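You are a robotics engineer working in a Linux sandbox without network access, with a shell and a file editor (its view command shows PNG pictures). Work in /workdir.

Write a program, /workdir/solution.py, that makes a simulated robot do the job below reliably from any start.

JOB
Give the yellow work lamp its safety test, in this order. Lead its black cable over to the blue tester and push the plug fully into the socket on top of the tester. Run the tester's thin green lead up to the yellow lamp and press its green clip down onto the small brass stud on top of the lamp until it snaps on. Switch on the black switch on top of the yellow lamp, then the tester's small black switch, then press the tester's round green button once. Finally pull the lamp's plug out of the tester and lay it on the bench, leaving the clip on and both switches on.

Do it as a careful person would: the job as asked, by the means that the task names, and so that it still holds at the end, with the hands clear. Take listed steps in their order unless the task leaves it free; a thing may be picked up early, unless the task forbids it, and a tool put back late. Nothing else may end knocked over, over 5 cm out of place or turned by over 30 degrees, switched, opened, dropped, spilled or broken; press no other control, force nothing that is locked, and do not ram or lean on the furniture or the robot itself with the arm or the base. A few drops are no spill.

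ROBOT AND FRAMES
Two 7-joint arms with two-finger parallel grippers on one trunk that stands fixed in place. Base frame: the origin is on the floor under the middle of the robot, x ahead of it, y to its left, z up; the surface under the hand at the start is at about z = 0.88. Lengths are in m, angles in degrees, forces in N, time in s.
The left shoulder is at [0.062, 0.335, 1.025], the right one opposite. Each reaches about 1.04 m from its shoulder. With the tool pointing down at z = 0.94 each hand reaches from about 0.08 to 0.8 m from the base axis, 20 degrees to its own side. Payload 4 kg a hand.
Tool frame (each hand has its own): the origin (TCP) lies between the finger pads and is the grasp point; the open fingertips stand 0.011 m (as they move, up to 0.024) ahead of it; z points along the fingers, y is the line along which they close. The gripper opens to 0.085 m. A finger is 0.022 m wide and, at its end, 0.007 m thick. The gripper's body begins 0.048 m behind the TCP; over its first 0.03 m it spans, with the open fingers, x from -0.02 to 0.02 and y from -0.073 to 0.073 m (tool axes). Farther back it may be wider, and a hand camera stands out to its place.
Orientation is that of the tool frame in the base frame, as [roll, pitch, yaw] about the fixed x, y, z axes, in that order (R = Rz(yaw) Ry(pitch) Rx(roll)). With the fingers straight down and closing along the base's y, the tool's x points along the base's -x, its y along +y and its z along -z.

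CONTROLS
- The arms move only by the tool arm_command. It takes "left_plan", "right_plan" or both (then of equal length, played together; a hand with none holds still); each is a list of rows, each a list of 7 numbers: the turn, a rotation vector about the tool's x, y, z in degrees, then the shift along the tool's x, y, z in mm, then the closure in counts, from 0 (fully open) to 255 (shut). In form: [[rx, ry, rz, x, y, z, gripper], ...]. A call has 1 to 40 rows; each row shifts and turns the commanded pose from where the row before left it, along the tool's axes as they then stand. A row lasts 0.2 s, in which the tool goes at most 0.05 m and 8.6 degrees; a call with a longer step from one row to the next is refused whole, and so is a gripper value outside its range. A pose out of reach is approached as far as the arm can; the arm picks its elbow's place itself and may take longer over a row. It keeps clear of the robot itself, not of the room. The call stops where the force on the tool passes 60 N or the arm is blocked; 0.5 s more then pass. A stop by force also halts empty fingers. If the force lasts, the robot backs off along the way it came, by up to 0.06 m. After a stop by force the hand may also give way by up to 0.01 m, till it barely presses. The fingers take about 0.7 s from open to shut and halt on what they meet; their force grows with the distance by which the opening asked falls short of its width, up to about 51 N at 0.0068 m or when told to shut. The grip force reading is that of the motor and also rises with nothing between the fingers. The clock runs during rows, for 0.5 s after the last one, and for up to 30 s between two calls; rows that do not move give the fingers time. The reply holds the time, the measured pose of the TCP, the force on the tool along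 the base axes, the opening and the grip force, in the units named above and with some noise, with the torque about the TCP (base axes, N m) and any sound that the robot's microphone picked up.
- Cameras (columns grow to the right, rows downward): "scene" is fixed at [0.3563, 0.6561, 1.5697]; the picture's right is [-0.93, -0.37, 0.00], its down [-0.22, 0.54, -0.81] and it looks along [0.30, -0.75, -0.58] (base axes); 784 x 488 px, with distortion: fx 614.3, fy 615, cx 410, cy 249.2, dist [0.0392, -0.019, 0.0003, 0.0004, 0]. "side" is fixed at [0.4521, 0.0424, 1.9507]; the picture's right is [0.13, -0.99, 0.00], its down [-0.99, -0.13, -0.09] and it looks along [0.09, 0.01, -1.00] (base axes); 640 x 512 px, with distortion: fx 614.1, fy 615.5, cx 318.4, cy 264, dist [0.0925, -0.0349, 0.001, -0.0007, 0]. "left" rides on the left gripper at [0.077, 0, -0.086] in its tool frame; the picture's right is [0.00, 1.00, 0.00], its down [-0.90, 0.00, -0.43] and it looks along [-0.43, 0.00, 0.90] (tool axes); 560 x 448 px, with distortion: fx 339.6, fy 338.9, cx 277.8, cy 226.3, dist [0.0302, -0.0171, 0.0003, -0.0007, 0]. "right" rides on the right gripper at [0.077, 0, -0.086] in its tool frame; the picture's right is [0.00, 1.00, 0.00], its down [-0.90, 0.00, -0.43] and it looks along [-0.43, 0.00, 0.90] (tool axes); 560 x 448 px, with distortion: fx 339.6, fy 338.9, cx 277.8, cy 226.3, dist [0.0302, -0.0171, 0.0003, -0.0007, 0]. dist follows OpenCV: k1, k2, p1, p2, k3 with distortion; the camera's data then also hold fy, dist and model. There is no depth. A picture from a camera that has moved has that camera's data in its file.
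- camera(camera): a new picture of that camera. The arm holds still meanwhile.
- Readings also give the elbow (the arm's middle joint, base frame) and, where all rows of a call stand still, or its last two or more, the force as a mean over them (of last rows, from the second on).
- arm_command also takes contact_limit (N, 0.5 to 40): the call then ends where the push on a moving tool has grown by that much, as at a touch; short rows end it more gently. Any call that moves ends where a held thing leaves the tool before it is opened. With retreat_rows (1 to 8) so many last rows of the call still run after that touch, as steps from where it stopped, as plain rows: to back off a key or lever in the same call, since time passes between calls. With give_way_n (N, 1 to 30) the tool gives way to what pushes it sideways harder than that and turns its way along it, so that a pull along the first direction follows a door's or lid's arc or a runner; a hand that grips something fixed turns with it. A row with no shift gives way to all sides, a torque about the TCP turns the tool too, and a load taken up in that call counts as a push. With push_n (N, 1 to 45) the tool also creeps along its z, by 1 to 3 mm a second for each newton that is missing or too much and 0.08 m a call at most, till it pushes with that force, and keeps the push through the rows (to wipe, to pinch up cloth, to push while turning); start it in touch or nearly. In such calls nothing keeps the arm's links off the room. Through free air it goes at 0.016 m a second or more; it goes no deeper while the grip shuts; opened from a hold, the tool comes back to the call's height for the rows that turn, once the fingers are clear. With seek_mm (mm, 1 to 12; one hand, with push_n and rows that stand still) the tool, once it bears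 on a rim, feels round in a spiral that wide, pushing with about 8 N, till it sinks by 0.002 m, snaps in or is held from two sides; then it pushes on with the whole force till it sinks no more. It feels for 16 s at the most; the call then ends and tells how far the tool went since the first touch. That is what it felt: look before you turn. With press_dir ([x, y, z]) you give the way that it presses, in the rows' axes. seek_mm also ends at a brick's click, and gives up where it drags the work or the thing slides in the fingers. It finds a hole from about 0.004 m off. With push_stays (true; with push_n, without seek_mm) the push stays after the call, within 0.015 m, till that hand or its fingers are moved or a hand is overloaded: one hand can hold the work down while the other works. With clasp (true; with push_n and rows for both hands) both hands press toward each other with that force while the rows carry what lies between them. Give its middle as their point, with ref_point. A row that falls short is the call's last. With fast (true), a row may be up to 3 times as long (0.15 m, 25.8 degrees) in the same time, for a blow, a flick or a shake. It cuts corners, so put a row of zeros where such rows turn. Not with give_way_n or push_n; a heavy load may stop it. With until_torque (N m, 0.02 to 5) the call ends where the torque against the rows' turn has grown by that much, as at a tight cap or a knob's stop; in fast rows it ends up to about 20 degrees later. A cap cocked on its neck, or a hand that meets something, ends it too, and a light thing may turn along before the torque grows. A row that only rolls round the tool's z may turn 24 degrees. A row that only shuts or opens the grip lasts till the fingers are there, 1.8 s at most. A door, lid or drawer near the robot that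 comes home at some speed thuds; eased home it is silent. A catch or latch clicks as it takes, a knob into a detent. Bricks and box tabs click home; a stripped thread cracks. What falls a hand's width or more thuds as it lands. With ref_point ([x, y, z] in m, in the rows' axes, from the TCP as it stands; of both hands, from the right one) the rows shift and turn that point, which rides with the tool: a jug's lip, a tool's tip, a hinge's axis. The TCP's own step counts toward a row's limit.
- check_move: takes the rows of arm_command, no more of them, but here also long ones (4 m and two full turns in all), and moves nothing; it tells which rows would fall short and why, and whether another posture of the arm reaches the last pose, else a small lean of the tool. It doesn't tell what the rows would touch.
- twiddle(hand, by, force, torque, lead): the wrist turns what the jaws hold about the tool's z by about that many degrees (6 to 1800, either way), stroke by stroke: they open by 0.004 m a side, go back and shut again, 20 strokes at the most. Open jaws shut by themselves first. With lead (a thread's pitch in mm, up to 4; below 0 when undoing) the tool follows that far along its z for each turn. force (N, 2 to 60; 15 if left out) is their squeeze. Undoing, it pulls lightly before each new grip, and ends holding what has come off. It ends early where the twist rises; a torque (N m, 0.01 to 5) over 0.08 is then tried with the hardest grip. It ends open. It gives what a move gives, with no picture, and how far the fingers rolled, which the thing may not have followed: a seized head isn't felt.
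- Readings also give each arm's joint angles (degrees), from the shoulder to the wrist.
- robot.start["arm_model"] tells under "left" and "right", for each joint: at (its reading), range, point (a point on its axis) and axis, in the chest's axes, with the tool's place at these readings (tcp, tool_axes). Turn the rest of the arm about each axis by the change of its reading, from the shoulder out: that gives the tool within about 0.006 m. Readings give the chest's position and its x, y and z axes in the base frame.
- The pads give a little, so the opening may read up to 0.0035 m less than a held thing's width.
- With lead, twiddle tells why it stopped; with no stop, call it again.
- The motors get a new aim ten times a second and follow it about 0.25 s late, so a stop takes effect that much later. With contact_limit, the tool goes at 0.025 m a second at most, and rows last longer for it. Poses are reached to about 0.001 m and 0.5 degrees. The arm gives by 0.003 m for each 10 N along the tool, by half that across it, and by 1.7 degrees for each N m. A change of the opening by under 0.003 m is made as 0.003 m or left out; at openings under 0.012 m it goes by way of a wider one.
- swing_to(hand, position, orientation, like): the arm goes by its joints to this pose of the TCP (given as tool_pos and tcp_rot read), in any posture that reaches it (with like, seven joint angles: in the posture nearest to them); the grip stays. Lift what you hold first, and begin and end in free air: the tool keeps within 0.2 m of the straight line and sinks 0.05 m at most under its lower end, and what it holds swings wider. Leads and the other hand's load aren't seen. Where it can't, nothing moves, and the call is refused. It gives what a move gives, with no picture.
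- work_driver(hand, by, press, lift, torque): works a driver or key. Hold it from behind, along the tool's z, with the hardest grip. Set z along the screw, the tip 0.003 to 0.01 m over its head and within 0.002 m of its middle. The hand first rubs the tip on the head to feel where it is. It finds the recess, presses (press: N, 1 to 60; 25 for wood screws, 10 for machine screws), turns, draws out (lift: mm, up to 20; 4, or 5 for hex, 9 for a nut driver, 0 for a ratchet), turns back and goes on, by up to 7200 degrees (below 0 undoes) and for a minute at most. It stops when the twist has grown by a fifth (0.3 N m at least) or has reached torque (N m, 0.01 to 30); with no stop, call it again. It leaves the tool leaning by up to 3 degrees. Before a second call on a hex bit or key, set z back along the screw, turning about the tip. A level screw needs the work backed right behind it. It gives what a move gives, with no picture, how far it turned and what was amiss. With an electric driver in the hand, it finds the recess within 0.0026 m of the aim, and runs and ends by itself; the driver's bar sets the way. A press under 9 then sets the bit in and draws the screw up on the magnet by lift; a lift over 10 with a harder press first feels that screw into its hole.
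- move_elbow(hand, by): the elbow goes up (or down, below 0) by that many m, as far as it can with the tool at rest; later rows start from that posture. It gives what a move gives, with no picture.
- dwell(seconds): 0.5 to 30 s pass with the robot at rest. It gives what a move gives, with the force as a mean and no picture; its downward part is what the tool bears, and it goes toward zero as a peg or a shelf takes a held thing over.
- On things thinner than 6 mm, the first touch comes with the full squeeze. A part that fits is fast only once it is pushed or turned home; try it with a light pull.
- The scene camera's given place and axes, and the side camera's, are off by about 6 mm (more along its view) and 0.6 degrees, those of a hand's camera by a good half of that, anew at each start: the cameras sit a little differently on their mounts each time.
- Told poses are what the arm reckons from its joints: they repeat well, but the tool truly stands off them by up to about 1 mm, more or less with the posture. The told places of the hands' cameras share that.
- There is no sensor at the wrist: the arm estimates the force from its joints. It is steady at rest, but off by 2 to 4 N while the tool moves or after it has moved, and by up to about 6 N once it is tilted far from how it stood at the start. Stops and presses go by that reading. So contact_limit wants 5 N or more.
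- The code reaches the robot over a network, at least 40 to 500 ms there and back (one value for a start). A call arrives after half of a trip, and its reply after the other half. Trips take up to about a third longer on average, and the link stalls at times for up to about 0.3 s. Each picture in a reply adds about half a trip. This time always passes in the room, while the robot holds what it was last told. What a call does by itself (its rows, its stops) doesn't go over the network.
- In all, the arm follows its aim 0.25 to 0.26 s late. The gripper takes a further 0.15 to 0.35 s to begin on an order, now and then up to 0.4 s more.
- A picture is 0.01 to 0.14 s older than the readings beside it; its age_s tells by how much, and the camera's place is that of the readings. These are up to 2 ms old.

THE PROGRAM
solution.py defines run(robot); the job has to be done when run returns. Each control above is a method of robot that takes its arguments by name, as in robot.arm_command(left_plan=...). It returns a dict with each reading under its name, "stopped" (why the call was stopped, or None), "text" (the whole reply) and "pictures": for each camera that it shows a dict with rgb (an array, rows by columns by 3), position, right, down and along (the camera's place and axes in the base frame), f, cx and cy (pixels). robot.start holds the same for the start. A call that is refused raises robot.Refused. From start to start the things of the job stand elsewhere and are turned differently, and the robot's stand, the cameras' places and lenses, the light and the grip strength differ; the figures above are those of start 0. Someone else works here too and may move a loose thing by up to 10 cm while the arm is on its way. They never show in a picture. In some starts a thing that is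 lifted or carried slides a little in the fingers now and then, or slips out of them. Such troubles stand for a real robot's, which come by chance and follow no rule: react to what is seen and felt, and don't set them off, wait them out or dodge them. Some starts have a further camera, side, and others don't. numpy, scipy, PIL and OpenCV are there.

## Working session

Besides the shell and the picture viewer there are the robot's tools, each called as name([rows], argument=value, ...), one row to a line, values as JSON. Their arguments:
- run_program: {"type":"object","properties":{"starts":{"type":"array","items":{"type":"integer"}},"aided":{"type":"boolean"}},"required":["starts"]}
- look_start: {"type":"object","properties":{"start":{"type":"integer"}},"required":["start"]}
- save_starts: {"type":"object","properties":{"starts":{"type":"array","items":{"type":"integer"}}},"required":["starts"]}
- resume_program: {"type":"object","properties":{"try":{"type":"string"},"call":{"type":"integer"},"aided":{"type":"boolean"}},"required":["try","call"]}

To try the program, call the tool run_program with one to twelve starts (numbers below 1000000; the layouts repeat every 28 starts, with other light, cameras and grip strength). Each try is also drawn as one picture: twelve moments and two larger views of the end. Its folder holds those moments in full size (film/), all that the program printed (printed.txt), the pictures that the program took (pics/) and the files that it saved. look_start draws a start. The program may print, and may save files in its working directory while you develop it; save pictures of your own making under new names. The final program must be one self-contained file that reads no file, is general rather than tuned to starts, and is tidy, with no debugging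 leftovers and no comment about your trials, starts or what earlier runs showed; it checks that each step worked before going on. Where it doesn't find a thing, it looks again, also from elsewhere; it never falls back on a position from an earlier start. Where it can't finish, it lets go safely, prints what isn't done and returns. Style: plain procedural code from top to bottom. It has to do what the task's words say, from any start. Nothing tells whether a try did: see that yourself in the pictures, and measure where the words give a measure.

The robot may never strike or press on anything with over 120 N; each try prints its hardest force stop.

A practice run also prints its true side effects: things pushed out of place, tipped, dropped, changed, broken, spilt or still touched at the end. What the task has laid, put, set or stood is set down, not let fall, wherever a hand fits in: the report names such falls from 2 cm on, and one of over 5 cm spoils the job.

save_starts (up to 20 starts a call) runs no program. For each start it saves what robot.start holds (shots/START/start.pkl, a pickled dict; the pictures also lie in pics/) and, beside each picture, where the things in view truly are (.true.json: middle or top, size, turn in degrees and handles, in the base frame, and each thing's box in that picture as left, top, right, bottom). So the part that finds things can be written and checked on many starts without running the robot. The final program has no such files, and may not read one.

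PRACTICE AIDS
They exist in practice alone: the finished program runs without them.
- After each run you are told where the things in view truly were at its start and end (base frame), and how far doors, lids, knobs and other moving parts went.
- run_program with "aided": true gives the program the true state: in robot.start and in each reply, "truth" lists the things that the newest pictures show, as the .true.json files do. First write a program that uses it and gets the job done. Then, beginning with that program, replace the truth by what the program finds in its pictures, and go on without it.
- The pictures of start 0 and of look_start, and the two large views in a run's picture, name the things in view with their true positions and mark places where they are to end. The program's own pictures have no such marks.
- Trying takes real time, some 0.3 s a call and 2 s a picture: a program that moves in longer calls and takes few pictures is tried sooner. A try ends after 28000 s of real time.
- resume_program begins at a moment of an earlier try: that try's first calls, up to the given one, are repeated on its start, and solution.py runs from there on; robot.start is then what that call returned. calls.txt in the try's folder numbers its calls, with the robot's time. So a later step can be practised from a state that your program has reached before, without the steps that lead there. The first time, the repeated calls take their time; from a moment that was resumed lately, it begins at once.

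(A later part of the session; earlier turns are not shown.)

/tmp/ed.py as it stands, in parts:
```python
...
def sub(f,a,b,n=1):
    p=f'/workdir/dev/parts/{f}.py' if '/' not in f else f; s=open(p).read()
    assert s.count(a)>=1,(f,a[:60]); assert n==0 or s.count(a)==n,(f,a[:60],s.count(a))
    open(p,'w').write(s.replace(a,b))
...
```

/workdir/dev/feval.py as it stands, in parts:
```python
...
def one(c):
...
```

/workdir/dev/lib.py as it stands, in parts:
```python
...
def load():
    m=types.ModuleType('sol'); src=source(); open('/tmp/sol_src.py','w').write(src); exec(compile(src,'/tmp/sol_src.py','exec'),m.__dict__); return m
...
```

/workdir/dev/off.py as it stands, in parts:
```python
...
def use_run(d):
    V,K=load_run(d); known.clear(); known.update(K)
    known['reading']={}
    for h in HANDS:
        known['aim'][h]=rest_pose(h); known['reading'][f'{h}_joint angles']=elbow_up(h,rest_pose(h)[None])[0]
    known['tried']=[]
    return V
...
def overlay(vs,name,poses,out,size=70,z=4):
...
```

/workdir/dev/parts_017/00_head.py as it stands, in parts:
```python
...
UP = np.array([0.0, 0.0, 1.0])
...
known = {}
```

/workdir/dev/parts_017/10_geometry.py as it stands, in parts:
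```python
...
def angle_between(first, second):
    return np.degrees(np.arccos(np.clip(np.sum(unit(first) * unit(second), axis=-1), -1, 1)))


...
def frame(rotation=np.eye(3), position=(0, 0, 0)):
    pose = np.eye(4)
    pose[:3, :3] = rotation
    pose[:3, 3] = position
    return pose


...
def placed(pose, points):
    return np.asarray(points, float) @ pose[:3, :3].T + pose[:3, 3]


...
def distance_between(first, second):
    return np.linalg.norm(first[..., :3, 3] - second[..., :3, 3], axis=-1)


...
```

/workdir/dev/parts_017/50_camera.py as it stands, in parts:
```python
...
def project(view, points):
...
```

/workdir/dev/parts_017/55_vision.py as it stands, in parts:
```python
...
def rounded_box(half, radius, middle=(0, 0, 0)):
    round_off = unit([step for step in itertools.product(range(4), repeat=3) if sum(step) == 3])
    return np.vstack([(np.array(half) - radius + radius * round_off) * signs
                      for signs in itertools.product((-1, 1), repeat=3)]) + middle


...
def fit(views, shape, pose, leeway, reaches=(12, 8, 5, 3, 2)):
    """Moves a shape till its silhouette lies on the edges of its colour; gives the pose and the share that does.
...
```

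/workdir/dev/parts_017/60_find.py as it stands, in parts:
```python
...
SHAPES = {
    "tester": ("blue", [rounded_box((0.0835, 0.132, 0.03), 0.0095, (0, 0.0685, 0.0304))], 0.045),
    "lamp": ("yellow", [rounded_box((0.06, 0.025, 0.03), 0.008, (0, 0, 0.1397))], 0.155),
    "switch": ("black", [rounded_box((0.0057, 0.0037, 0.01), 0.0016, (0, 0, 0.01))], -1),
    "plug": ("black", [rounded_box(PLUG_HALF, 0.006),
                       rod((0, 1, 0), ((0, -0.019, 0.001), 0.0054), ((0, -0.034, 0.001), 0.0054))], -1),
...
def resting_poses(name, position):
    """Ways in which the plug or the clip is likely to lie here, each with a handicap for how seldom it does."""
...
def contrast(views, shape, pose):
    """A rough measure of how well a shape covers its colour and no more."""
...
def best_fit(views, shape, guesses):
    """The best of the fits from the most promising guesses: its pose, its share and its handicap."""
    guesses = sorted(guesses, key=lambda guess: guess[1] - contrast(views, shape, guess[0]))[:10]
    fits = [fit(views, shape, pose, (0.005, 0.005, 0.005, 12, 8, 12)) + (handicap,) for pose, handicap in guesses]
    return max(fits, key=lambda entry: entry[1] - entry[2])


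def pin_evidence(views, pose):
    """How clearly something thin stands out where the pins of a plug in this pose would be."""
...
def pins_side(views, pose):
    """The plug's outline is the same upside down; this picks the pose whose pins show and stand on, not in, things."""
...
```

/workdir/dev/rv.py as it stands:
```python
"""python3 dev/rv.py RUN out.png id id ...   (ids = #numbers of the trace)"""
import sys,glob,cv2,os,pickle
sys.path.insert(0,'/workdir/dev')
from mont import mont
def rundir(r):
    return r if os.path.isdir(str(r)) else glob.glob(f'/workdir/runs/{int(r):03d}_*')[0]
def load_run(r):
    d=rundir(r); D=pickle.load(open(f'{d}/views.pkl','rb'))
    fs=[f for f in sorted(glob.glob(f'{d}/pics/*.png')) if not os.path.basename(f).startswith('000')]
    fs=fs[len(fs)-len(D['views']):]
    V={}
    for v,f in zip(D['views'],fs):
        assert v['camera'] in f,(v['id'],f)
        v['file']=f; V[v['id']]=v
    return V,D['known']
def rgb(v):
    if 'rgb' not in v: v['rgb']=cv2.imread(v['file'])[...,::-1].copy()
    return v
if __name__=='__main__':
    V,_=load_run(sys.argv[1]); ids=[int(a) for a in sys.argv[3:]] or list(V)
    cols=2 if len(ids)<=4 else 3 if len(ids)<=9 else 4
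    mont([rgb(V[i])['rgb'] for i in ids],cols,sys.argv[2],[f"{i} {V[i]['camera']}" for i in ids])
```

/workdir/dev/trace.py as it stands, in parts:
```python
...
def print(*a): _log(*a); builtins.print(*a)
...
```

```bash
cd /workdir; cat dev/fset.py; echo ------; cat dev/feval.py; echo ------; cat dev/off.py; echo -----; cat dev/trace.py; echo ----; cat dev/ed.py; ls -la /tmp/*.pkl
```

```text
"""collects pose_in cases of all runs: /tmp/fset.pkl"""
import re,glob,pickle,sys,numpy as np
sys.path.insert(0,'/workdir/dev')
from rv import load_run
cases=[]
for d in sorted(glob.glob('/workdir/runs/0[1-9]*_start*')):
    if int(d.split('/')[-1][:3])<13: continue
    try: T=open(d+'/trace.txt').read(); V,K=load_run(d)
    except Exception as e: continue
    for m in re.finditer(r'pose_in \(v(\d+),v(\d+)\) (plug|clip) \[([^]]*)\] -> .*,([\d.]+)\)',T):
        a,b,name=int(m[1]),int(m[2]),m[3]; pos=np.array(eval(m[4]))
        key='yellow task lamp plug' if name=='plug' else 'green earth clip'
        ts=[[t for t in V[i]['truth'] or [] if t['name']==key] for i in (a,b)]
        if ts[0] and ts[1] and np.linalg.norm(np.array(ts[0][0]['centre'])-ts[1][0]['centre'])>0.0015: continue
        t=(ts[0] or ts[1] or [None])[0]
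        true=t is not None and np.linalg.norm(np.array(t['centre'])[:2]-pos[:2])<0.03
        cases.append(dict(run=d,ids=(a,b),name=name,pos=pos,true=true,t=t,old=float(m[5])))
pickle.dump(cases,open('/tmp/fset.pkl','wb'))
for n in('plug','clip'):
    for tr in (True,False):
        s=sorted(round(c['old'],2) for c in cases if c['name']==n and c['true']==tr); print(n,tr,len(s),s if len(s)<40 else (s[:26],s[-14:]))
------
"""python3 dev/feval.py OUT [patch.py] : runs pose_in on the hard cases"""
import warnings; warnings.simplefilter('ignore')
import os; os.environ['OMP_NUM_THREADS']='1'; os.environ['OPENBLAS_NUM_THREADS']='1'
exec(open('/workdir/dev/off.py').read())
cv2.setNumThreads(1)
import time, multiprocessing as mp
if len(sys.argv)>2: exec(open(sys.argv[2]).read())
C=[c for c in pickle.load(open('/tmp/fset.pkl','rb')) if c['name']=='plug' and c['t'] is not None]
C=[c for i,c in enumerate(C) if (c['true'] and (c['old']<0.72 or i%6==0)) or (not c['true'] and c['old']>0.3)]
def one(c):
    V=use_run(c['run']); known['random']=np.random.default_rng(0); known.pop('plug',None)
    vs=[rgb(V[i]) for i in c['ids']]
    t=time.time(); p,s=pose_in(vs,'plug',c['pos']); t=time.time()-t
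    err=np.linalg.norm(placed(p,(0,0,-0.009))-c['t']['centre']); tilt=angle_between(p[:3,2],UP)
    ins=[];outs=[]
    for v in vs:
        pts,n=outline(v,SHAPES['plug'][1],p,3.0)
        if len(pts):
            px=project(v,placed(p,pts))[:,None]+np.array([-3,3])[:,None]*n[:,None]; q=sample(tone(v,'black'),px)>0.5; ins+=list(q[:,0]); outs+=list(q[:,1])
    ins,outs=np.array(ins+[0],bool),np.array(outs+[0],bool)
    return dict(c,pose=p,share=s,err=err,dt=abs(tilt-c['t']['tilt']),time=t,inside=ins.mean(),merged=(ins&outs).mean(),room=room_at(p[:3,3],obstacles(('lamp head','lamp yoke','lamp foot','lamp switch','clip'))))
with mp.Pool(2) as P: R=P.map(one,C,4)
pickle.dump(R,open(sys.argv[1],'wb'))
f=lambda x:' '.join(f'{v:.2f}'[1:] for v in sorted(x))
good=[r for r in R if r['err']<0.004 and r['dt']<12]; near=[r for r in R if r['err']<0.025 and not(r['err']<0.004 and r['dt']<12)]; far=[r for r in R if r['err']>=0.025]
print(len(R),'time',np.mean([r['time'] for r in R]).round(2))
print('good',len(good),f([r['share'] for r in good])[:200]); print('near',len(near),f([r['share'] for r in near])); print('far',len(far),f([r['share'] for r in far if r['room']>0.005])[-120:])
------
import sys,os,pickle; sys.path.insert(0,'/workdir/dev')
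import numpy as np
from rv import load_run, rgb
src=''.join(open('/workdir/dev/parts/'+f).read() for f in sorted(os.listdir('/workdir/dev/parts')) if f.endswith('.py')); exec(src)
def use_run(d):
    V,K=load_run(d); known.clear(); known.update(K)
    known['reading']={}
    for h in HANDS:
        known['aim'][h]=rest_pose(h); known['reading'][f'{h}_joint angles']=elbow_up(h,rest_pose(h)[None])[0]
    known['tried']=[]
    return V
def short(x): return f"[{np.round(x[:3, 3] * 1000, 1).tolist()} {np.round(Rotation.from_matrix(x[:3, :3]).as_euler('xyz', degrees=True), 1).tolist()}]"
def why(hand,pose,width,leave=()):
    q=elbow_up(hand,pose[None]); tool,p,_=arm_chain(hand,q); c,r=arm_balls(tool,p,width)
    best=min(((box_distance(b,c)[0]-r).min(),n,int((box_distance(b,c)[0]-r).argmin())) for n,b in named_boxes().items() if n not in leave)
    return f"wrist {np.linalg.norm(pose[:3,3]-WRIST_TO_TCP*pose[:3,2]-shoulder(hand)):.3f} q {np.round(q[0]).astype(int).tolist()} room {best[0]:.3f} {best[1]} ball {best[2]}"
def overlay(vs,name,poses,out,size=70,z=4):
    rows=[]
    for v in vs:
        c=project(v,poses[0][:3,3]).astype(int); ims=[]
        for im in (v['rgb'],np.repeat((np.clip(tone(v,SHAPES[name][0]),0,1)*255).astype(np.uint8)[...,None],3,2)):
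            im=cv2.copyMakeBorder(im,size,size,size,size,0)[c[1]:c[1]+2*size,c[0]:c[0]+2*size]; im=cv2.resize(im,None,fx=z,fy=z,interpolation=cv2.INTER_CUBIC)
            for p,col in zip(poses,((255,0,0),(0,255,0),(0,128,255))):
                pts,_=outline(v,SHAPES[name][1],p,3.0)
                for q in project(v,placed(p,pts)): cv2.circle(im,tuple(((q-c+size+0.5)*z).astype(int)),2,col,-1)
            ims.append(im)
        rows.append(np.vstack(ims))
    cv2.imwrite(out,np.hstack(rows)[...,::-1])
-----


# ---- development tracing
import pickle, time as _time, builtins, traceback
_LINES = []
def _log(*a): _LINES.append(" ".join(map(str, a)))
def print(*a): _log(*a); builtins.print(*a)
LOG = {"views": [], "depth": 0}
def _short(x):
    if isinstance(x, np.ndarray) and x.shape == (4, 4):
        return f"[{np.round(x[:3, 3] * 1000, 1).tolist()} {np.round(Rotation.from_matrix(x[:3, :3]).as_euler('xyz', degrees=True), 1).tolist()}]"
    if isinstance(x, np.ndarray): return str(np.round(x, 3).tolist()) if x.size < 7 else f"arr{x.shape}"
    if isinstance(x, dict): return f"v{x.get('id')}" if 'rgb' in x else 'dict'
    if isinstance(x, (list, tuple)): return "(" + ",".join(_short(y) for y in x[:3]) + (f"..{len(x)})" if len(x) > 3 else ")")
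    if isinstance(x, float): return f"{x:.3f}"
    return 'fn' if callable(x) else str(x)
def _say(*a): _log(f"{known['reading']['time_s']:6.1f}", "  " * LOG["depth"], *a)
def _wrap(name, enter=True):
    f = globals()[name]
    def g(*a, **k):
        if enter: _say(name, *[_short(x) for x in a]); LOG["depth"] += 1
        t = _time.process_time()
        try: r = f(*a, **k)
        finally:
            if enter: LOG["depth"] -= 1
        if not (name == 'fit' and LOG.get('quiet')):
            _say(name, *([] if enter else [_short(x) for x in a if not (isinstance(x, tuple) and len(x) in (3, 6))][:3]), "->", _short(r), *([f"cpu {_time.process_time() - t:.1f}"] if _time.process_time() - t > 0.5 else []))
        return r
    globals()[name] = g
_pose_in = pose_in
def pose_in(*a):
    LOG['quiet'] = True
    try: return _pose_in(*a)
    finally: LOG['quiet'] = False
for _n in "spread_cable trail_cable check_hold swing_elbow_in close_on still_set pull_plug map_cable survey find_tester find_lamp find_loose check_lamp take_hold lay_down insert_plug push_plug_home snap_clip turn_lever lead_round_lamp switch_on run_test press_on_plug put_away unplug".split(): _wrap(_n)
for _n in "fit pose_in likely_places plan_carry best_goal switch_is_on socket_is_filled clip_is_on stud_evidence cable_near travel".split(): _wrap(_n, False)
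_move = move
def move(hand, *poses, **k):
    q = joints(hand)[None]; a = arm_chain(hand, q)[0][0]
    if len(poses) == 3 and 'contact_limit' not in k:
        for p in poses:
            for g in between(a, p, np.arange(1, 16) / 15): q = step_joints(hand, q, g[None], 3)
            a = p
    r = _move(hand, *poses, **k)
    if len(poses) == 3 and 'contact_limit' not in k:
        e = np.linalg.norm(arm_chain(hand, q)[1][0, 3] - arm_chain(hand, joints(hand)[None])[1][0, 3])
        if e > 0.03: _say('ELBOW OFF', round(e, 3), 'predicted', np.round(q[0]).astype(int).tolist())
    return r
_display = display
def display(hand):
    d = _display(hand); _say('display', round(float(d @ LOG.get('d', d)), 2)); LOG['d'] = d; return d
class _Spy:
    def __init__(self, robot): self.r = robot; self.Refused = robot.Refused; self.start = robot.start; self.n = 0
    def __getattr__(self, name):
        def call(**k):
            self.n += 1
            r = getattr(self.r, name)(**k)
            if name == 'camera':
                LOG['truth'] = r.get('truth', []); return r
            hs = [h for h in HANDS if h + '_plan' in k or k.get('hand') == h] or ['left']; h = hs[0]
            extra = [l[:60] for l in r['text'].split('\n') if l and not l.startswith(('left_', 'right_', 'left joints', 'right joints', 'chest', 'time_s', 'stops so'))]
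            _log(f"{r['time_s']:6.1f}", "  " * LOG["depth"], f"#{self.n}", name[:5], ''.join(x[0].upper() for x in hs), len(k.get(h + '_plan', [])), {a: b for a, b in k.items() if a in ('push_n', 'seek_mm', 'contact_limit')} or '',
                  np.round(np.array(r[h + '_tool_pos']) * 1000, 1).tolist(), r[h + '_tcp_rot'], 'q', np.round(r[h + '_joint angles']).astype(int).tolist(), 'F', r[h + '_wrist_force'], 'w', r[h + '_width'], extra or '')
            return r
        return call
_take_picture = take_picture
def take_picture(camera):
    v = _take_picture(camera); v['id'] = known['robot'].n; v['truth'] = LOG.get('truth'); LOG['views'].append(v)
    ts = [f"{t['name'].split()[-1]} {t['centre']} y{t.get('yaw')} t{t.get('tilt')}" for t in v['truth'] or [] if t['name'] in ('yellow task lamp plug', 'green earth clip', 'yellow task lamp')]
    _say(f"#{v['id']} pic", camera, *(ts if LOG['depth'] != 1 or 'tester' in known else []))
    return v
_run = run
def run(robot):
    try: _run(_Spy(robot))
    finally:
        open('trace.txt', 'w').write("\n".join(_LINES) + "\n")
        keep = lambda v: {k: x for k, x in v.items() if k not in ('black', 'yellow', 'green', 'blue', 'red', 'rgb')}
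        pickle.dump({'views': [keep(v) for v in LOG['views']], 'known': {k: x for k, x in known.items() if k not in ('robot', 'survey', 'reading')}}, open('views.pkl', 'wb'))
----
import re,sys
def sub(f,a,b,n=1):
    p=f'/workdir/dev/parts/{f}.py' if '/' not in f else f; s=open(p).read()
    assert s.count(a)>=1,(f,a[:60]); assert n==0 or s.count(a)==n,(f,a[:60],s.count(a))
    open(p,'w').write(s.replace(a,b))
def func(f,name,new):
    p=f'/workdir/dev/parts/{f}.py'; s=open(p).read()
    m=re.search(rf'^def {name}\(.*?(?=^\S|\Z)',s[:],re.S|re.M) 
    start=m.start(); m2=re.compile(r'^\S',re.M).search(s,s.index('\n',start)+1)
    end=m2.start() if m2 else len(s)
    tail='\n\n' if m2 else ''
    open(p,'w').write(s[:start]+(new.strip('\n')+'\n'+tail if new.strip() else '')+s[end:])
-rw-r--r-- 1 agent agent    816 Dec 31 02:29 /tmp/best.pkl
-rw-r--r-- 1 agent agent 149578 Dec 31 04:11 /tmp/f0.pkl
-rw-r--r-- 1 agent agent 107937 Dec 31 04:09 /tmp/fset.pkl
```

```bash
cd /workdir; cat > /tmp/l1.py <<'E'
import pickle,numpy as np,sys
R=pickle.load(open(sys.argv[1],'rb'))
good=lambda r:r['err']<0.004 and r['dt']<12
print('near wrong')
for i,r in enumerate(R):
    if r['err']<0.025 and not good(r): print(i,r['run'][14:],r['ids'],'err %.3f dt %.0f'%(r['err'],r['dt']),'true tilt',r['t']['tilt'],'z',r['t']['centre'][2],'share %.2f in %.2f merged %.2f'%(r['share'],r['inside'],r['merged']))
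print('far')
for i,r in sorted(enumerate(R),key=lambda x:-x[1]['share']):
    if r['err']>=0.025 and r['share']>0.42 and r['room']>0.005: print(i,r['run'][14:],r['ids'],'err %.3f'%(r['err']),np.round(r['pose'][:3,3],3),'share %.2f in %.2f merged %.2f room %.3f'%(r['share'],r['inside'],r['merged'],r['room']))
E
python3 /tmp/l1.py /tmp/f0.pkl
```

```text
near wrong
6 013_start19 (48, 50) err 0.013 dt 63 true tilt 1 z 0.979 share 0.46 in 0.99 merged 0.43
9 013_start19 (87, 89) err 0.012 dt 62 true tilt 1 z 0.979 share 0.44 in 0.99 merged 0.44
14 013_start19 (120, 122) err 0.012 dt 62 true tilt 1 z 0.979 share 0.45 in 0.99 merged 0.45
36 016_start15 (246, 249) err 0.018 dt 9 true tilt 90 z 0.9 share 0.26 in 0.85 merged 0.52
41 016_start15 (281, 284) err 0.009 dt 6 true tilt 90 z 0.9 share 0.20 in 0.87 merged 0.54
103 017_start10 (143, 146) err 0.013 dt 20 true tilt 45 z 0.901 share 0.44 in 0.91 merged 0.26
106 017_start16 (271, 274) err 0.004 dt 20 true tilt 81 z 0.902 share 0.39 in 0.91 merged 0.46
120 017_start20 (244, 246) err 0.015 dt 73 true tilt 90 z 0.958 share 0.32 in 0.79 merged 0.37
139 017_start20 (444, 446) err 0.008 dt 15 true tilt 90 z 0.906 share 0.41 in 0.91 merged 0.43
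141 017_start20 (467, 469) err 0.006 dt 2 true tilt 90 z 0.906 share 0.38 in 0.89 merged 0.44
147 017_start20 (499, 501) err 0.011 dt 8 true tilt 90 z 0.906 share 0.35 in 0.89 merged 0.49
151 017_start20 (534, 536) err 0.008 dt 3 true tilt 90 z 0.906 share 0.34 in 0.91 merged 0.49
158 017_start20 (550, 553) err 0.007 dt 6 true tilt 90 z 0.906 share 0.36 in 0.96 merged 0.50
164 017_start7 (168, 171) err 0.004 dt 34 true tilt 73 z 0.904 share 0.37 in 0.88 merged 0.42
173 028_start32 (161, 164) err 0.011 dt 11 true tilt 64 z 0.9 share 0.42 in 0.83 merged 0.28
177 028_start32 (230, 232) err 0.004 dt 7 true tilt 56 z 0.901 share 0.54 in 0.96 merged 0.35
180 028_start35 (220, 222) err 0.009 dt 89 true tilt 98 z 0.901 share 0.51 in 0.88 merged 0.22
181 028_start35 (243, 246) err 0.009 dt 91 true tilt 98 z 0.901 share 0.45 in 0.88 merged 0.24
188 028_start35 (277, 279) err 0.007 dt 93 true tilt 98 z 0.901 share 0.41 in 0.87 merged 0.34
193 028_start35 (311, 314) err 0.014 dt 31 true tilt 98 z 0.901 share 0.41 in 0.93 merged 0.40
199 028_start38 (121, 124) err 0.012 dt 52 true tilt 49 z 0.903 share 0.55 in 0.73 merged 0.06
203 028_start44 (149, 152) err 0.019 dt 0 true tilt 90 z 0.905 share 0.43 in 0.99 merged 0.37
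205 028_start44 (172, 175) err 0.018 dt 1 true tilt 90 z 0.905 share 0.46 in 0.88 merged 0.32
207 028_start44 (178, 181) err 0.008 dt 20 true tilt 90 z 0.905 share 0.39 in 0.92 merged 0.33
209 028_start44 (178, 181) err 0.010 dt 20 true tilt 90 z 0.905 share 0.38 in 0.89 merged 0.33
212 028_start44 (205, 208) err 0.019 dt 0 true tilt 90 z 0.905 share 0.46 in 0.83 merged 0.31
214 028_start44 (211, 214) err 0.008 dt 19 true tilt 90 z 0.905 share 0.37 in 0.91 merged 0.35
219 028_start44 (240, 243) err 0.019 dt 1 true tilt 90 z 0.905 share 0.42 in 0.93 merged 0.39
223 028_start44 (254, 257) err 0.019 dt 0 true tilt 90 z 0.905 share 0.48 in 0.84 merged 0.28
232 028_start48 (56, 58) err 0.020 dt 63 true tilt 117 z 0.912 share 0.37 in 0.85 merged 0.28
238 028_start48 (113, 115) err 0.009 dt 17 true tilt 117 z 0.913 share 0.40 in 0.89 merged 0.35
far
90 016_start7 (139, 141) err 0.313 [0.344 0.126 0.987] share 0.83 in 0.97 merged 0.14 room 0.107
84 016_start7 (103, 105) err 0.420 [0.436 0.284 0.973] share 0.80 in 0.98 merged 0.08 room 0.093
80 016_start7 (83, 85) err 0.420 [0.436 0.283 0.973] share 0.78 in 0.96 merged 0.08 room 0.093
83 016_start7 (99, 101) err 0.311 [0.347 0.127 0.986] share 0.76 in 0.97 merged 0.16 room 0.106
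91 016_start7 (143, 145) err 0.704 [0.553 0.564 0.886] share 0.68 in 0.71 merged 0.00 room 0.006
76 016_start7 (65, 67) err 0.702 [0.552 0.562 0.887] share 0.67 in 0.73 merged 0.03 room 0.007
98 016_start7 (208, 210) err 0.170 [0.454 0.004 0.902] share 0.66 in 0.92 merged 0.15 room 0.014
95 016_start7 (177, 179) err 0.170 [0.455 0.004 0.901] share 0.65 in 0.94 merged 0.19 room 0.013
86 016_start7 (123, 125) err 0.170 [0.456 0.005 0.901] share 0.64 in 0.94 merged 0.18 room 0.013
93 016_start7 (157, 159) err 0.170 [0.456 0.004 0.901] share 0.64 in 0.94 merged 0.22 room 0.013
97 016_start7 (194, 196) err 0.171 [0.456 0.005 0.9  ] share 0.64 in 0.95 merged 0.25 room 0.012
89 016_start7 (139, 141) err 0.170 [0.456 0.004 0.9  ] share 0.62 in 0.94 merged 0.23 room 0.012
78 016_start7 (79, 81) err 0.174 [0.453 0.008 0.902] share 0.62 in 0.97 merged 0.17 room 0.014
82 016_start7 (99, 101) err 0.174 [0.454 0.008 0.9  ] share 0.60 in 0.94 merged 0.17 room 0.013
235 028_start48 (90, 93) err 0.535 [0.561 0.368 0.938] share 0.59 in 0.78 merged 0.25 room 0.006
34 016_start15 (222, 225) err 0.546 [0.599 0.431 1.008] share 0.51 in 0.91 merged 0.26 room 0.018
130 017_start20 (348, 351) err 0.150 [ 0.635 -0.125  0.955] share 0.48 in 0.85 merged 0.41 room 0.014
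39 016_start15 (256, 258) err 0.545 [0.599 0.43  1.011] share 0.48 in 0.91 merged 0.25 room 0.018
100 017_start10 (19, 22) err 0.473 [0.6   0.249 0.888] share 0.46 in 0.99 merged 0.48 room 0.008
85 016_start7 (113, 116) err 0.397 [0.489 0.254 0.89 ] share 0.45 in 0.92 merged 0.44 room 0.010
58 016_start4 (93, 95) err 0.096 [0.675 0.136 0.886] share 0.45 in 0.99 merged 0.46 room 0.006
197 028_start35 (320, 322) err 0.428 [0.502 0.316 0.896] share 0.43 in 0.99 merged 0.50 room 0.016
13 013_start19 (96, 99) err 0.104 [ 0.564 -0.276  0.924] share 0.42 in 0.70 merged 0.32 room 0.020
```

```bash
cd /workdir; cat > /tmp/o2.py <<'E'
import warnings; warnings.simplefilter('ignore')
exec(open('/workdir/dev/off.py').read())
R=pickle.load(open(sys.argv[1],'rb'))
ims=[]
for i in map(int,sys.argv[3:]):
    r=R[i]; V=use_run(r['run']); vs=[rgb(V[j]) for j in r['ids']]
    overlay(vs,'plug',[r['pose']],'/tmp/_o.png',size=75,z=2)
    im=cv2.imread('/tmp/_o.png')[:300]; cv2.putText(im,f"{i} {r['share']:.2f} e{r['err']*1000:.0f}",(5,20),0,0.6,(0,0,255),2); ims.append(im)
while len(ims)%3: ims.append(np.zeros_like(ims[0]))
cv2.imwrite(sys.argv[2],np.vstack([np.hstack(ims[k:k+3]) for k in range(0,len(ims),3)]))
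E
python3 /tmp/o2.py /tmp/f0.pkl /tmp/a.png 90 84 91 98 235 34 180 203 232 139 173 36
```

```text
Traceback (most recent call last):
  File "/tmp/o2.py", line 7, in <module>
    overlay(vs,'plug',[r['pose']],'/tmp/_o.png',size=75,z=2)
    ~~~~~~~^^^^^^^^^^^^^^^^^^^^^^^^^^^^^^^^^^^^^^^^^^^^^^^^^
  File "<string>", line 22, in overlay
cv2.error: OpenCV(4.12.0) /io/opencv/modules/imgproc/src/resize.cpp:4208: error: (-215:Assertion failed) !ssize.empty() in function 'resize'
```

View /tmp/a.png

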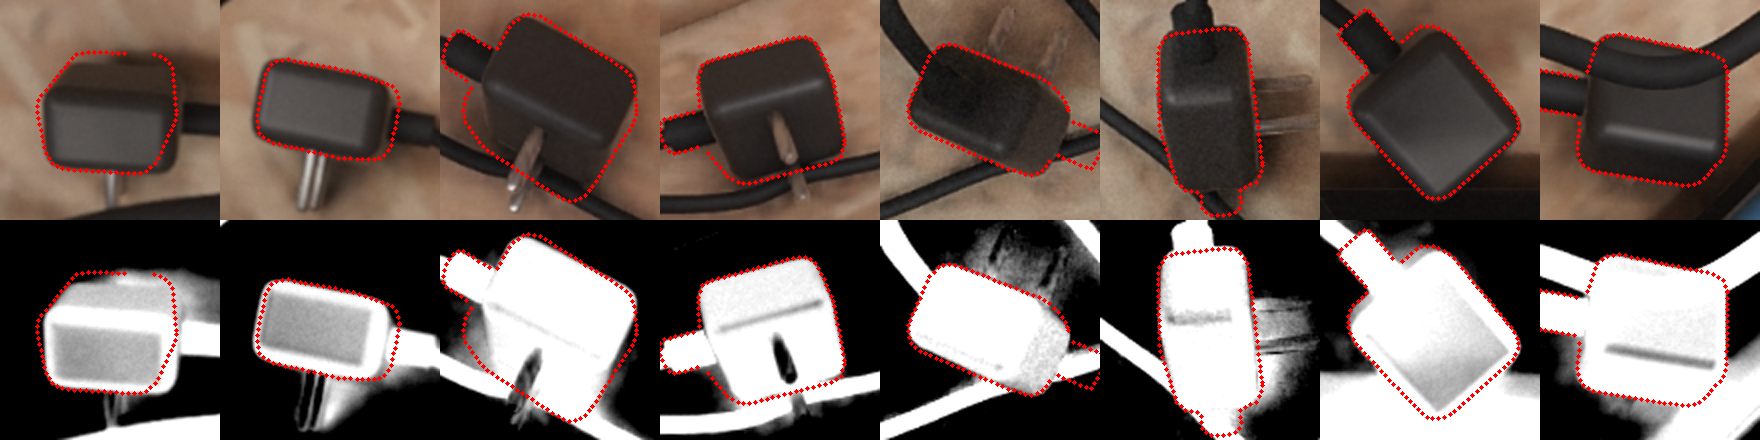

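```bash
cd /workdir; python3 - <<'E'
import sys; sys.path.insert(0,'dev')
from ed import sub
sub('/workdir/dev/off.py',"c=project(v,poses[0][:3,3]).astype(int);","c=np.clip(project(v,poses[0][:3,3]).astype(int),0,np.array(v['rgb'].shape[1::-1])-1);")
E
python3 /tmp/o2.py /tmp/f0.pkl /tmp/a.png 90 84 91 98 235 34 180 203 232 139 173 36
```

```text
(no output)
```

View /tmp/a.png

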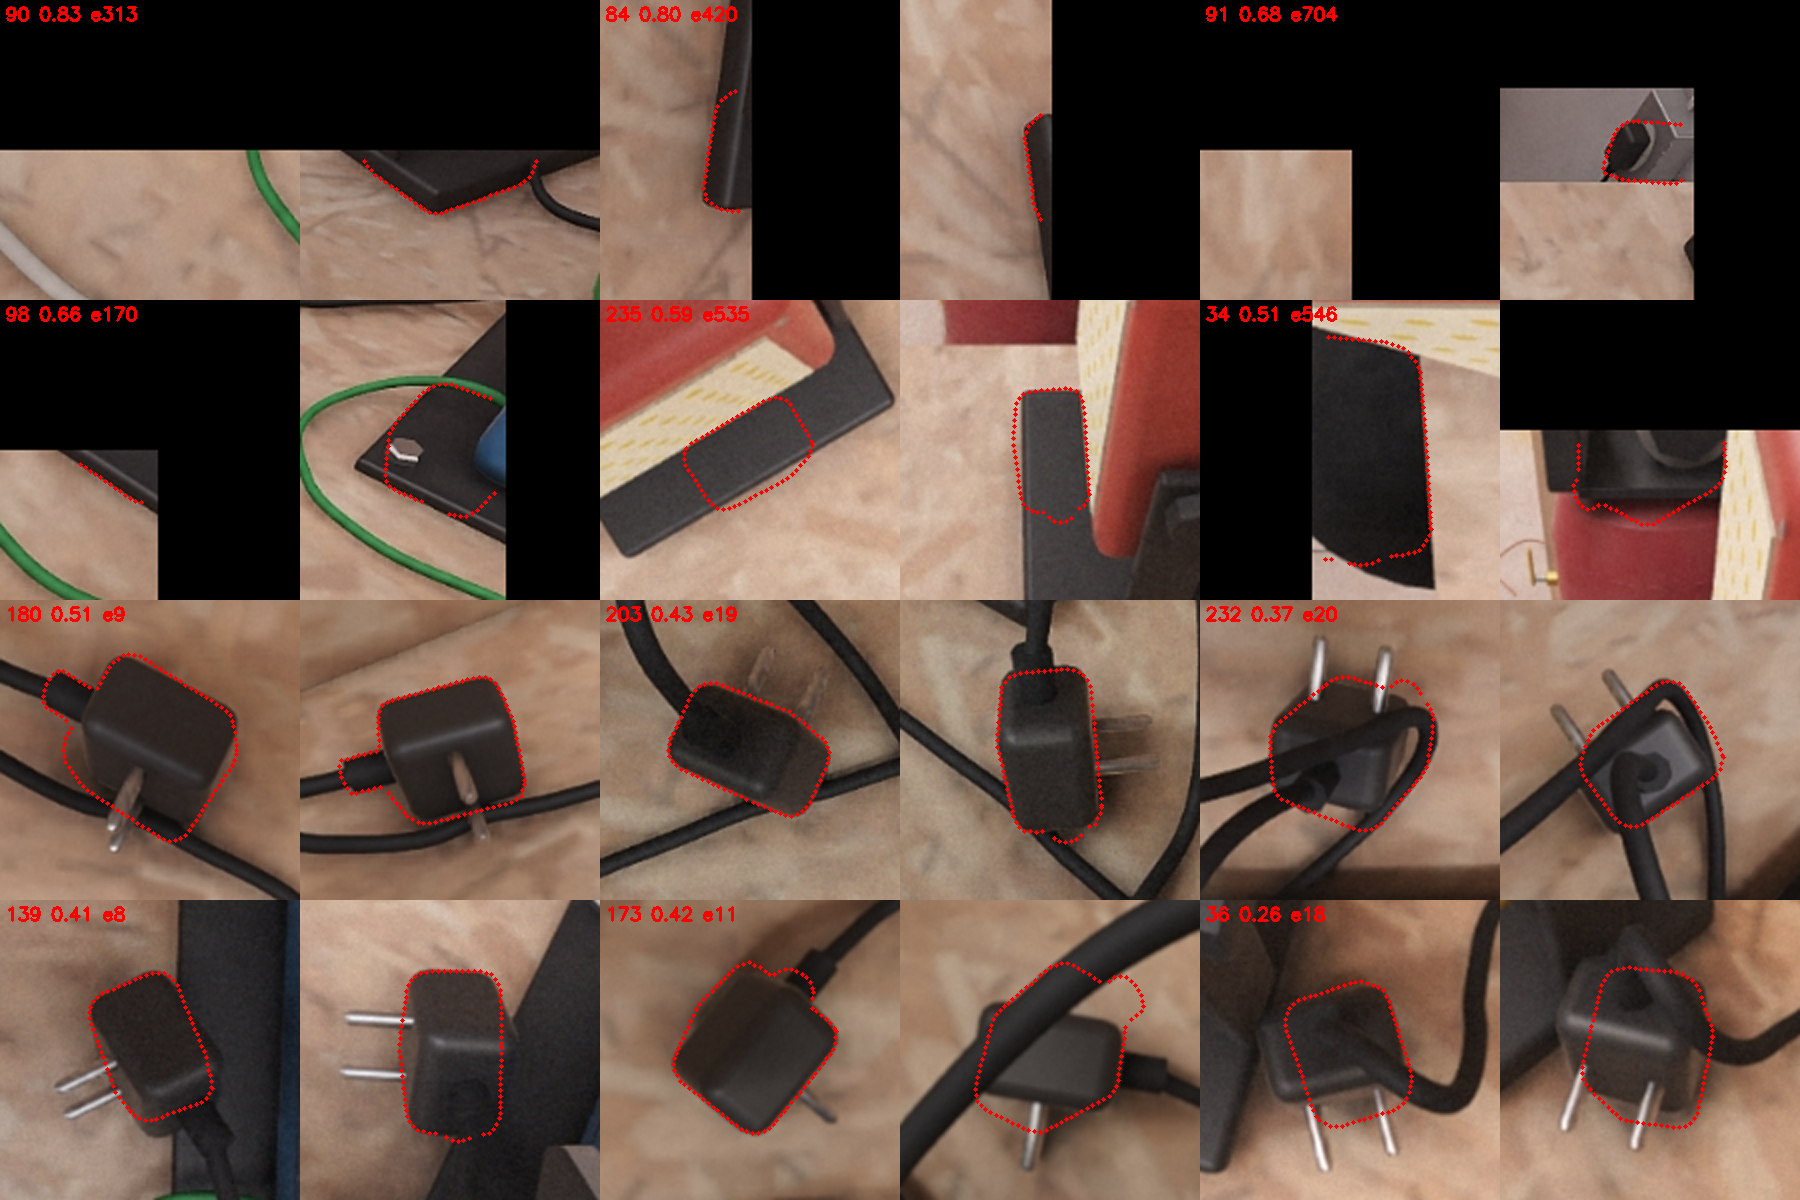

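```bash
cd /workdir; python3 - <<'E'
import sys; sys.path.insert(0,'dev')
from ed import sub
sub('/workdir/dev/feval.py',"C=[c for i,c in enumerate(C) if (c['true'] and (c['old']<0.72 or i%6==0)) or (not c['true'] and c['old']>0.3)]","C=[c for i,c in enumerate(C) if (c['true'] and (c['old']<0.72 or i%6==0)) or (not c['true'] and c['old']>0.3)]\nif os.environ.get('TRUE'): C=[c for c in C if c['true']]")
sub('/workdir/dev/feval.py',"return dict(c,pose=p,","return dict(c,pins=pin_evidence(vs,p),pose=p,")
E
cat > /tmp/p1.py <<'E'
BOX_TURNS=Rotation.create_group("O").as_matrix()
def pose_in(views, name, position):
    shape, radius = SHAPES[name], 0.0205 if name == "plug" else 0.013
    ball = (shape[0], [rounded_box(np.full(3, radius), radius)], -1)
    middle = fit(views, ball, frame(position=position), (0.01, 0.01, 0.01, 0, 0, 0), (24, 16, 12))[0][:3, 3]
    best = best_fit(views, shape, resting_poses(name, middle))
    for k in range(4):
        if best[1] >= 0.65: break
        if k%2: guesses=[(frame(rotation, best[0][:3,3]), 0.05) for rotation in Rotation.random(300, known["random"]).as_matrix()]
        else: guesses=[(best[0]@frame(r),0.05) for r in BOX_TURNS]
        best=max(best,best_fit(views,shape,guesses),key=lambda one: one[1]-one[2])
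    return pins_side(views, best[0]) if name == "plug" else best[0], best[1]
E
time TRUE=1 python3 dev/feval.py /tmp/f1.pkl /tmp/p1.py; python3 /tmp/l1.py /tmp/f1.pkl
```

```text
113 time 1.37
good 90 .40 .41 .43 .46 .47 .50 .50 .51 .51 .52 .53 .53 .53 .54 .54 .56 .56 .56 .57 .58 .58 .58 .58 .59 .61 .62 .63 .63 .64 .64 .64 .64 .65 .65 .65 .65 .65 .65 .65 .66 .66 .66 .66 .67 .67 .67 .67 .68 .68 .69 
near 20 .25 .26 .35 .37 .37 .37 .38 .39 .40 .41 .41 .41 .45 .45 .46 .46 .49 .49 .51 .53
far 3 .18 .32 .33
near wrong
6 013_start19 (48, 50) err 0.013 dt 63 true tilt 1 z 0.979 share 0.46 in 0.99 merged 0.43
8 013_start19 (120, 122) err 0.012 dt 62 true tilt 1 z 0.979 share 0.45 in 0.99 merged 0.45
21 016_start15 (246, 249) err 0.018 dt 9 true tilt 90 z 0.9 share 0.26 in 0.85 merged 0.52
22 016_start15 (281, 284) err 0.005 dt 4 true tilt 90 z 0.9 share 0.25 in 0.97 merged 0.69
56 017_start20 (146, 148) err 0.020 dt 9 true tilt 90 z 0.958 share 0.39 in 0.83 merged 0.34
70 017_start20 (444, 446) err 0.008 dt 15 true tilt 90 z 0.906 share 0.41 in 0.91 merged 0.43
71 017_start20 (467, 469) err 0.006 dt 2 true tilt 90 z 0.906 share 0.38 in 0.89 merged 0.44
72 017_start20 (499, 501) err 0.011 dt 8 true tilt 90 z 0.906 share 0.35 in 0.89 merged 0.49
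80 017_start7 (168, 171) err 0.004 dt 34 true tilt 73 z 0.904 share 0.37 in 0.88 merged 0.42
92 028_start35 (243, 246) err 0.009 dt 91 true tilt 98 z 0.901 share 0.45 in 0.88 merged 0.24
93 028_start35 (277, 279) err 0.007 dt 93 true tilt 98 z 0.901 share 0.41 in 0.87 merged 0.34
94 028_start35 (311, 314) err 0.014 dt 31 true tilt 98 z 0.901 share 0.41 in 0.93 merged 0.40
98 028_start44 (149, 152) err 0.005 dt 1 true tilt 90 z 0.905 share 0.49 in 0.99 merged 0.35
99 028_start44 (172, 175) err 0.019 dt 1 true tilt 90 z 0.905 share 0.51 in 0.93 merged 0.36
102 028_start44 (205, 208) err 0.019 dt 1 true tilt 90 z 0.905 share 0.49 in 0.94 merged 0.37
103 028_start44 (211, 214) err 0.008 dt 19 true tilt 90 z 0.905 share 0.37 in 0.91 merged 0.35
105 028_start44 (240, 243) err 0.019 dt 1 true tilt 90 z 0.905 share 0.46 in 0.96 merged 0.42
107 028_start44 (254, 257) err 0.019 dt 0 true tilt 90 z 0.905 share 0.53 in 0.90 merged 0.29
111 028_start48 (56, 58) err 0.020 dt 63 true tilt 117 z 0.912 share 0.37 in 0.85 merged 0.28
112 028_start48 (113, 115) err 0.009 dt 17 true tilt 117 z 0.913 share 0.40 in 0.89 merged 0.35
far
real	1m22.092s
user	2m40.538s
sys	0m0.518s
```

```bash
cd /workdir; cat > /tmp/h1.py <<'E'
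import warnings; warnings.simplefilter('ignore')
import os; os.environ['OMP_NUM_THREADS']='1'; os.environ['OPENBLAS_NUM_THREADS']='1'
exec(open('/workdir/dev/off.py').read())
cv2.setNumThreads(1)
import multiprocessing as mp
R=pickle.load(open('/tmp/f1.pkl','rb'))
I=[i for i,r in enumerate(R) if r['err']<0.025 and not(r['err']<0.004 and r['dt']<12)]
def one(i):
    c=R[i]; V=use_run(c['run']); vs=[rgb(V[j]) for j in c['ids']]; out=[]
    for rot in Rotation.random(4000,1).as_matrix():
        if abs(angle_between(rot[:,2],UP)-c['t']['tilt'])>8: continue
        p=frame(rot,np.array(c['t']['centre'])+0.009*rot[:,2])
        out.append((contrast(vs,SHAPES['plug'],p),p))
    out.sort(key=lambda x:-x[0]); res=[]
    for _,p in out[:25]:
        p,s=fit(vs,SHAPES['plug'],p,(0.002,0.002,0.002,8,8,8),(8,5,3,2))
        res.append((s,np.linalg.norm(placed(p,(0,0,-0.009))-c['t']['centre']),p))
    s,e,p=max(res,key=lambda x:x[0]-50*max(0,x[1]-0.003))
    print(i,c['run'][14:],'found %.2f pins %.0f contrast %.2f | true %.2f err %.3f pins %.0f contrast %.2f'%(c['share'],c['pins'],contrast(vs,SHAPES['plug'],c['pose']),s,e,pin_evidence(vs,p),contrast(vs,SHAPES['plug'],p)),'dist %.3f'%distance_between(p,c['pose']),flush=True)
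    return dict(c,pose=p,share=s,err=e)
with mp.Pool(2) as P: T=P.map(one,I)
pickle.dump(T,open('/tmp/ft.pkl','wb'))
E
python3 /tmp/h1.py | sort -n;  python3 /tmp/o2.py /tmp/ft.pkl /tmp/a.png 2 4 5 8 9 10 11 12 13 15 18 19
```

```text
6 013_start19 found 0.46 pins -8 contrast 1.47 | true 0.46 err 0.002 pins -1 contrast 1.50 dist 0.003
8 013_start19 found 0.45 pins -9 contrast 1.47 | true 0.48 err 0.002 pins 0 contrast 1.49 dist 0.003
21 016_start15 found 0.26 pins 8 contrast 1.11 | true 0.25 err 0.002 pins 54 contrast 1.22 dist 0.006
22 016_start15 found 0.25 pins 36 contrast 1.26 | true 0.23 err 0.002 pins 52 contrast 1.27 dist 0.003
56 017_start20 found 0.39 pins -2 contrast 1.24 | true 0.44 err 0.001 pins 50 contrast 1.31 dist 0.023
70 017_start20 found 0.41 pins 19 contrast 1.32 | true 0.45 err 0.001 pins 51 contrast 1.27 dist 0.005
71 017_start20 found 0.38 pins 13 contrast 1.28 | true 0.42 err 0.001 pins 42 contrast 1.39 dist 0.005
72 017_start20 found 0.35 pins 7 contrast 1.32 | true 0.40 err 0.001 pins 42 contrast 1.40 dist 0.009
80 017_start7 found 0.37 pins 0 contrast 1.34 | true 0.45 err 0.002 pins -7 contrast 1.47 dist 0.013
92 028_start35 found 0.45 pins 0 contrast 1.49 | true 0.62 err 0.002 pins 46 contrast 1.58 dist 0.005
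93 028_start35 found 0.41 pins 0 contrast 1.29 | true 0.46 err 0.002 pins 33 contrast 1.54 dist 0.006
94 028_start35 found 0.41 pins -1 contrast 1.50 | true 0.48 err 0.002 pins 42 contrast 1.55 dist 0.003
98 028_start44 found 0.49 pins 17 contrast 1.60 | true 0.49 err 0.003 pins 16 contrast 1.59 dist 0.002
99 028_start44 found 0.51 pins 4 contrast 1.49 | true 0.50 err 0.004 pins 4 contrast 1.52 dist 0.001
102 028_start44 found 0.49 pins 12 contrast 1.48 | true 0.45 err 0.002 pins 2 contrast 1.46 dist 0.004
103 028_start44 found 0.37 pins -2 contrast 1.46 | true 0.45 err 0.001 pins 8 contrast 1.48 dist 0.006
105 028_start44 found 0.46 pins 5 contrast 1.50 | true 0.44 err 0.003 pins -2 contrast 1.53 dist 0.001
107 028_start44 found 0.53 pins 6 contrast 1.53 | true 0.50 err 0.003 pins -1 contrast 1.48 dist 0.002
111 028_start48 found 0.37 pins 0 contrast 1.52 | true 0.38 err 0.002 pins 29 contrast 1.36 dist 0.012
112 028_start48 found 0.40 pins 15 contrast 1.44 | true 0.50 err 0.003 pins 32 contrast 1.52 dist 0.013
```

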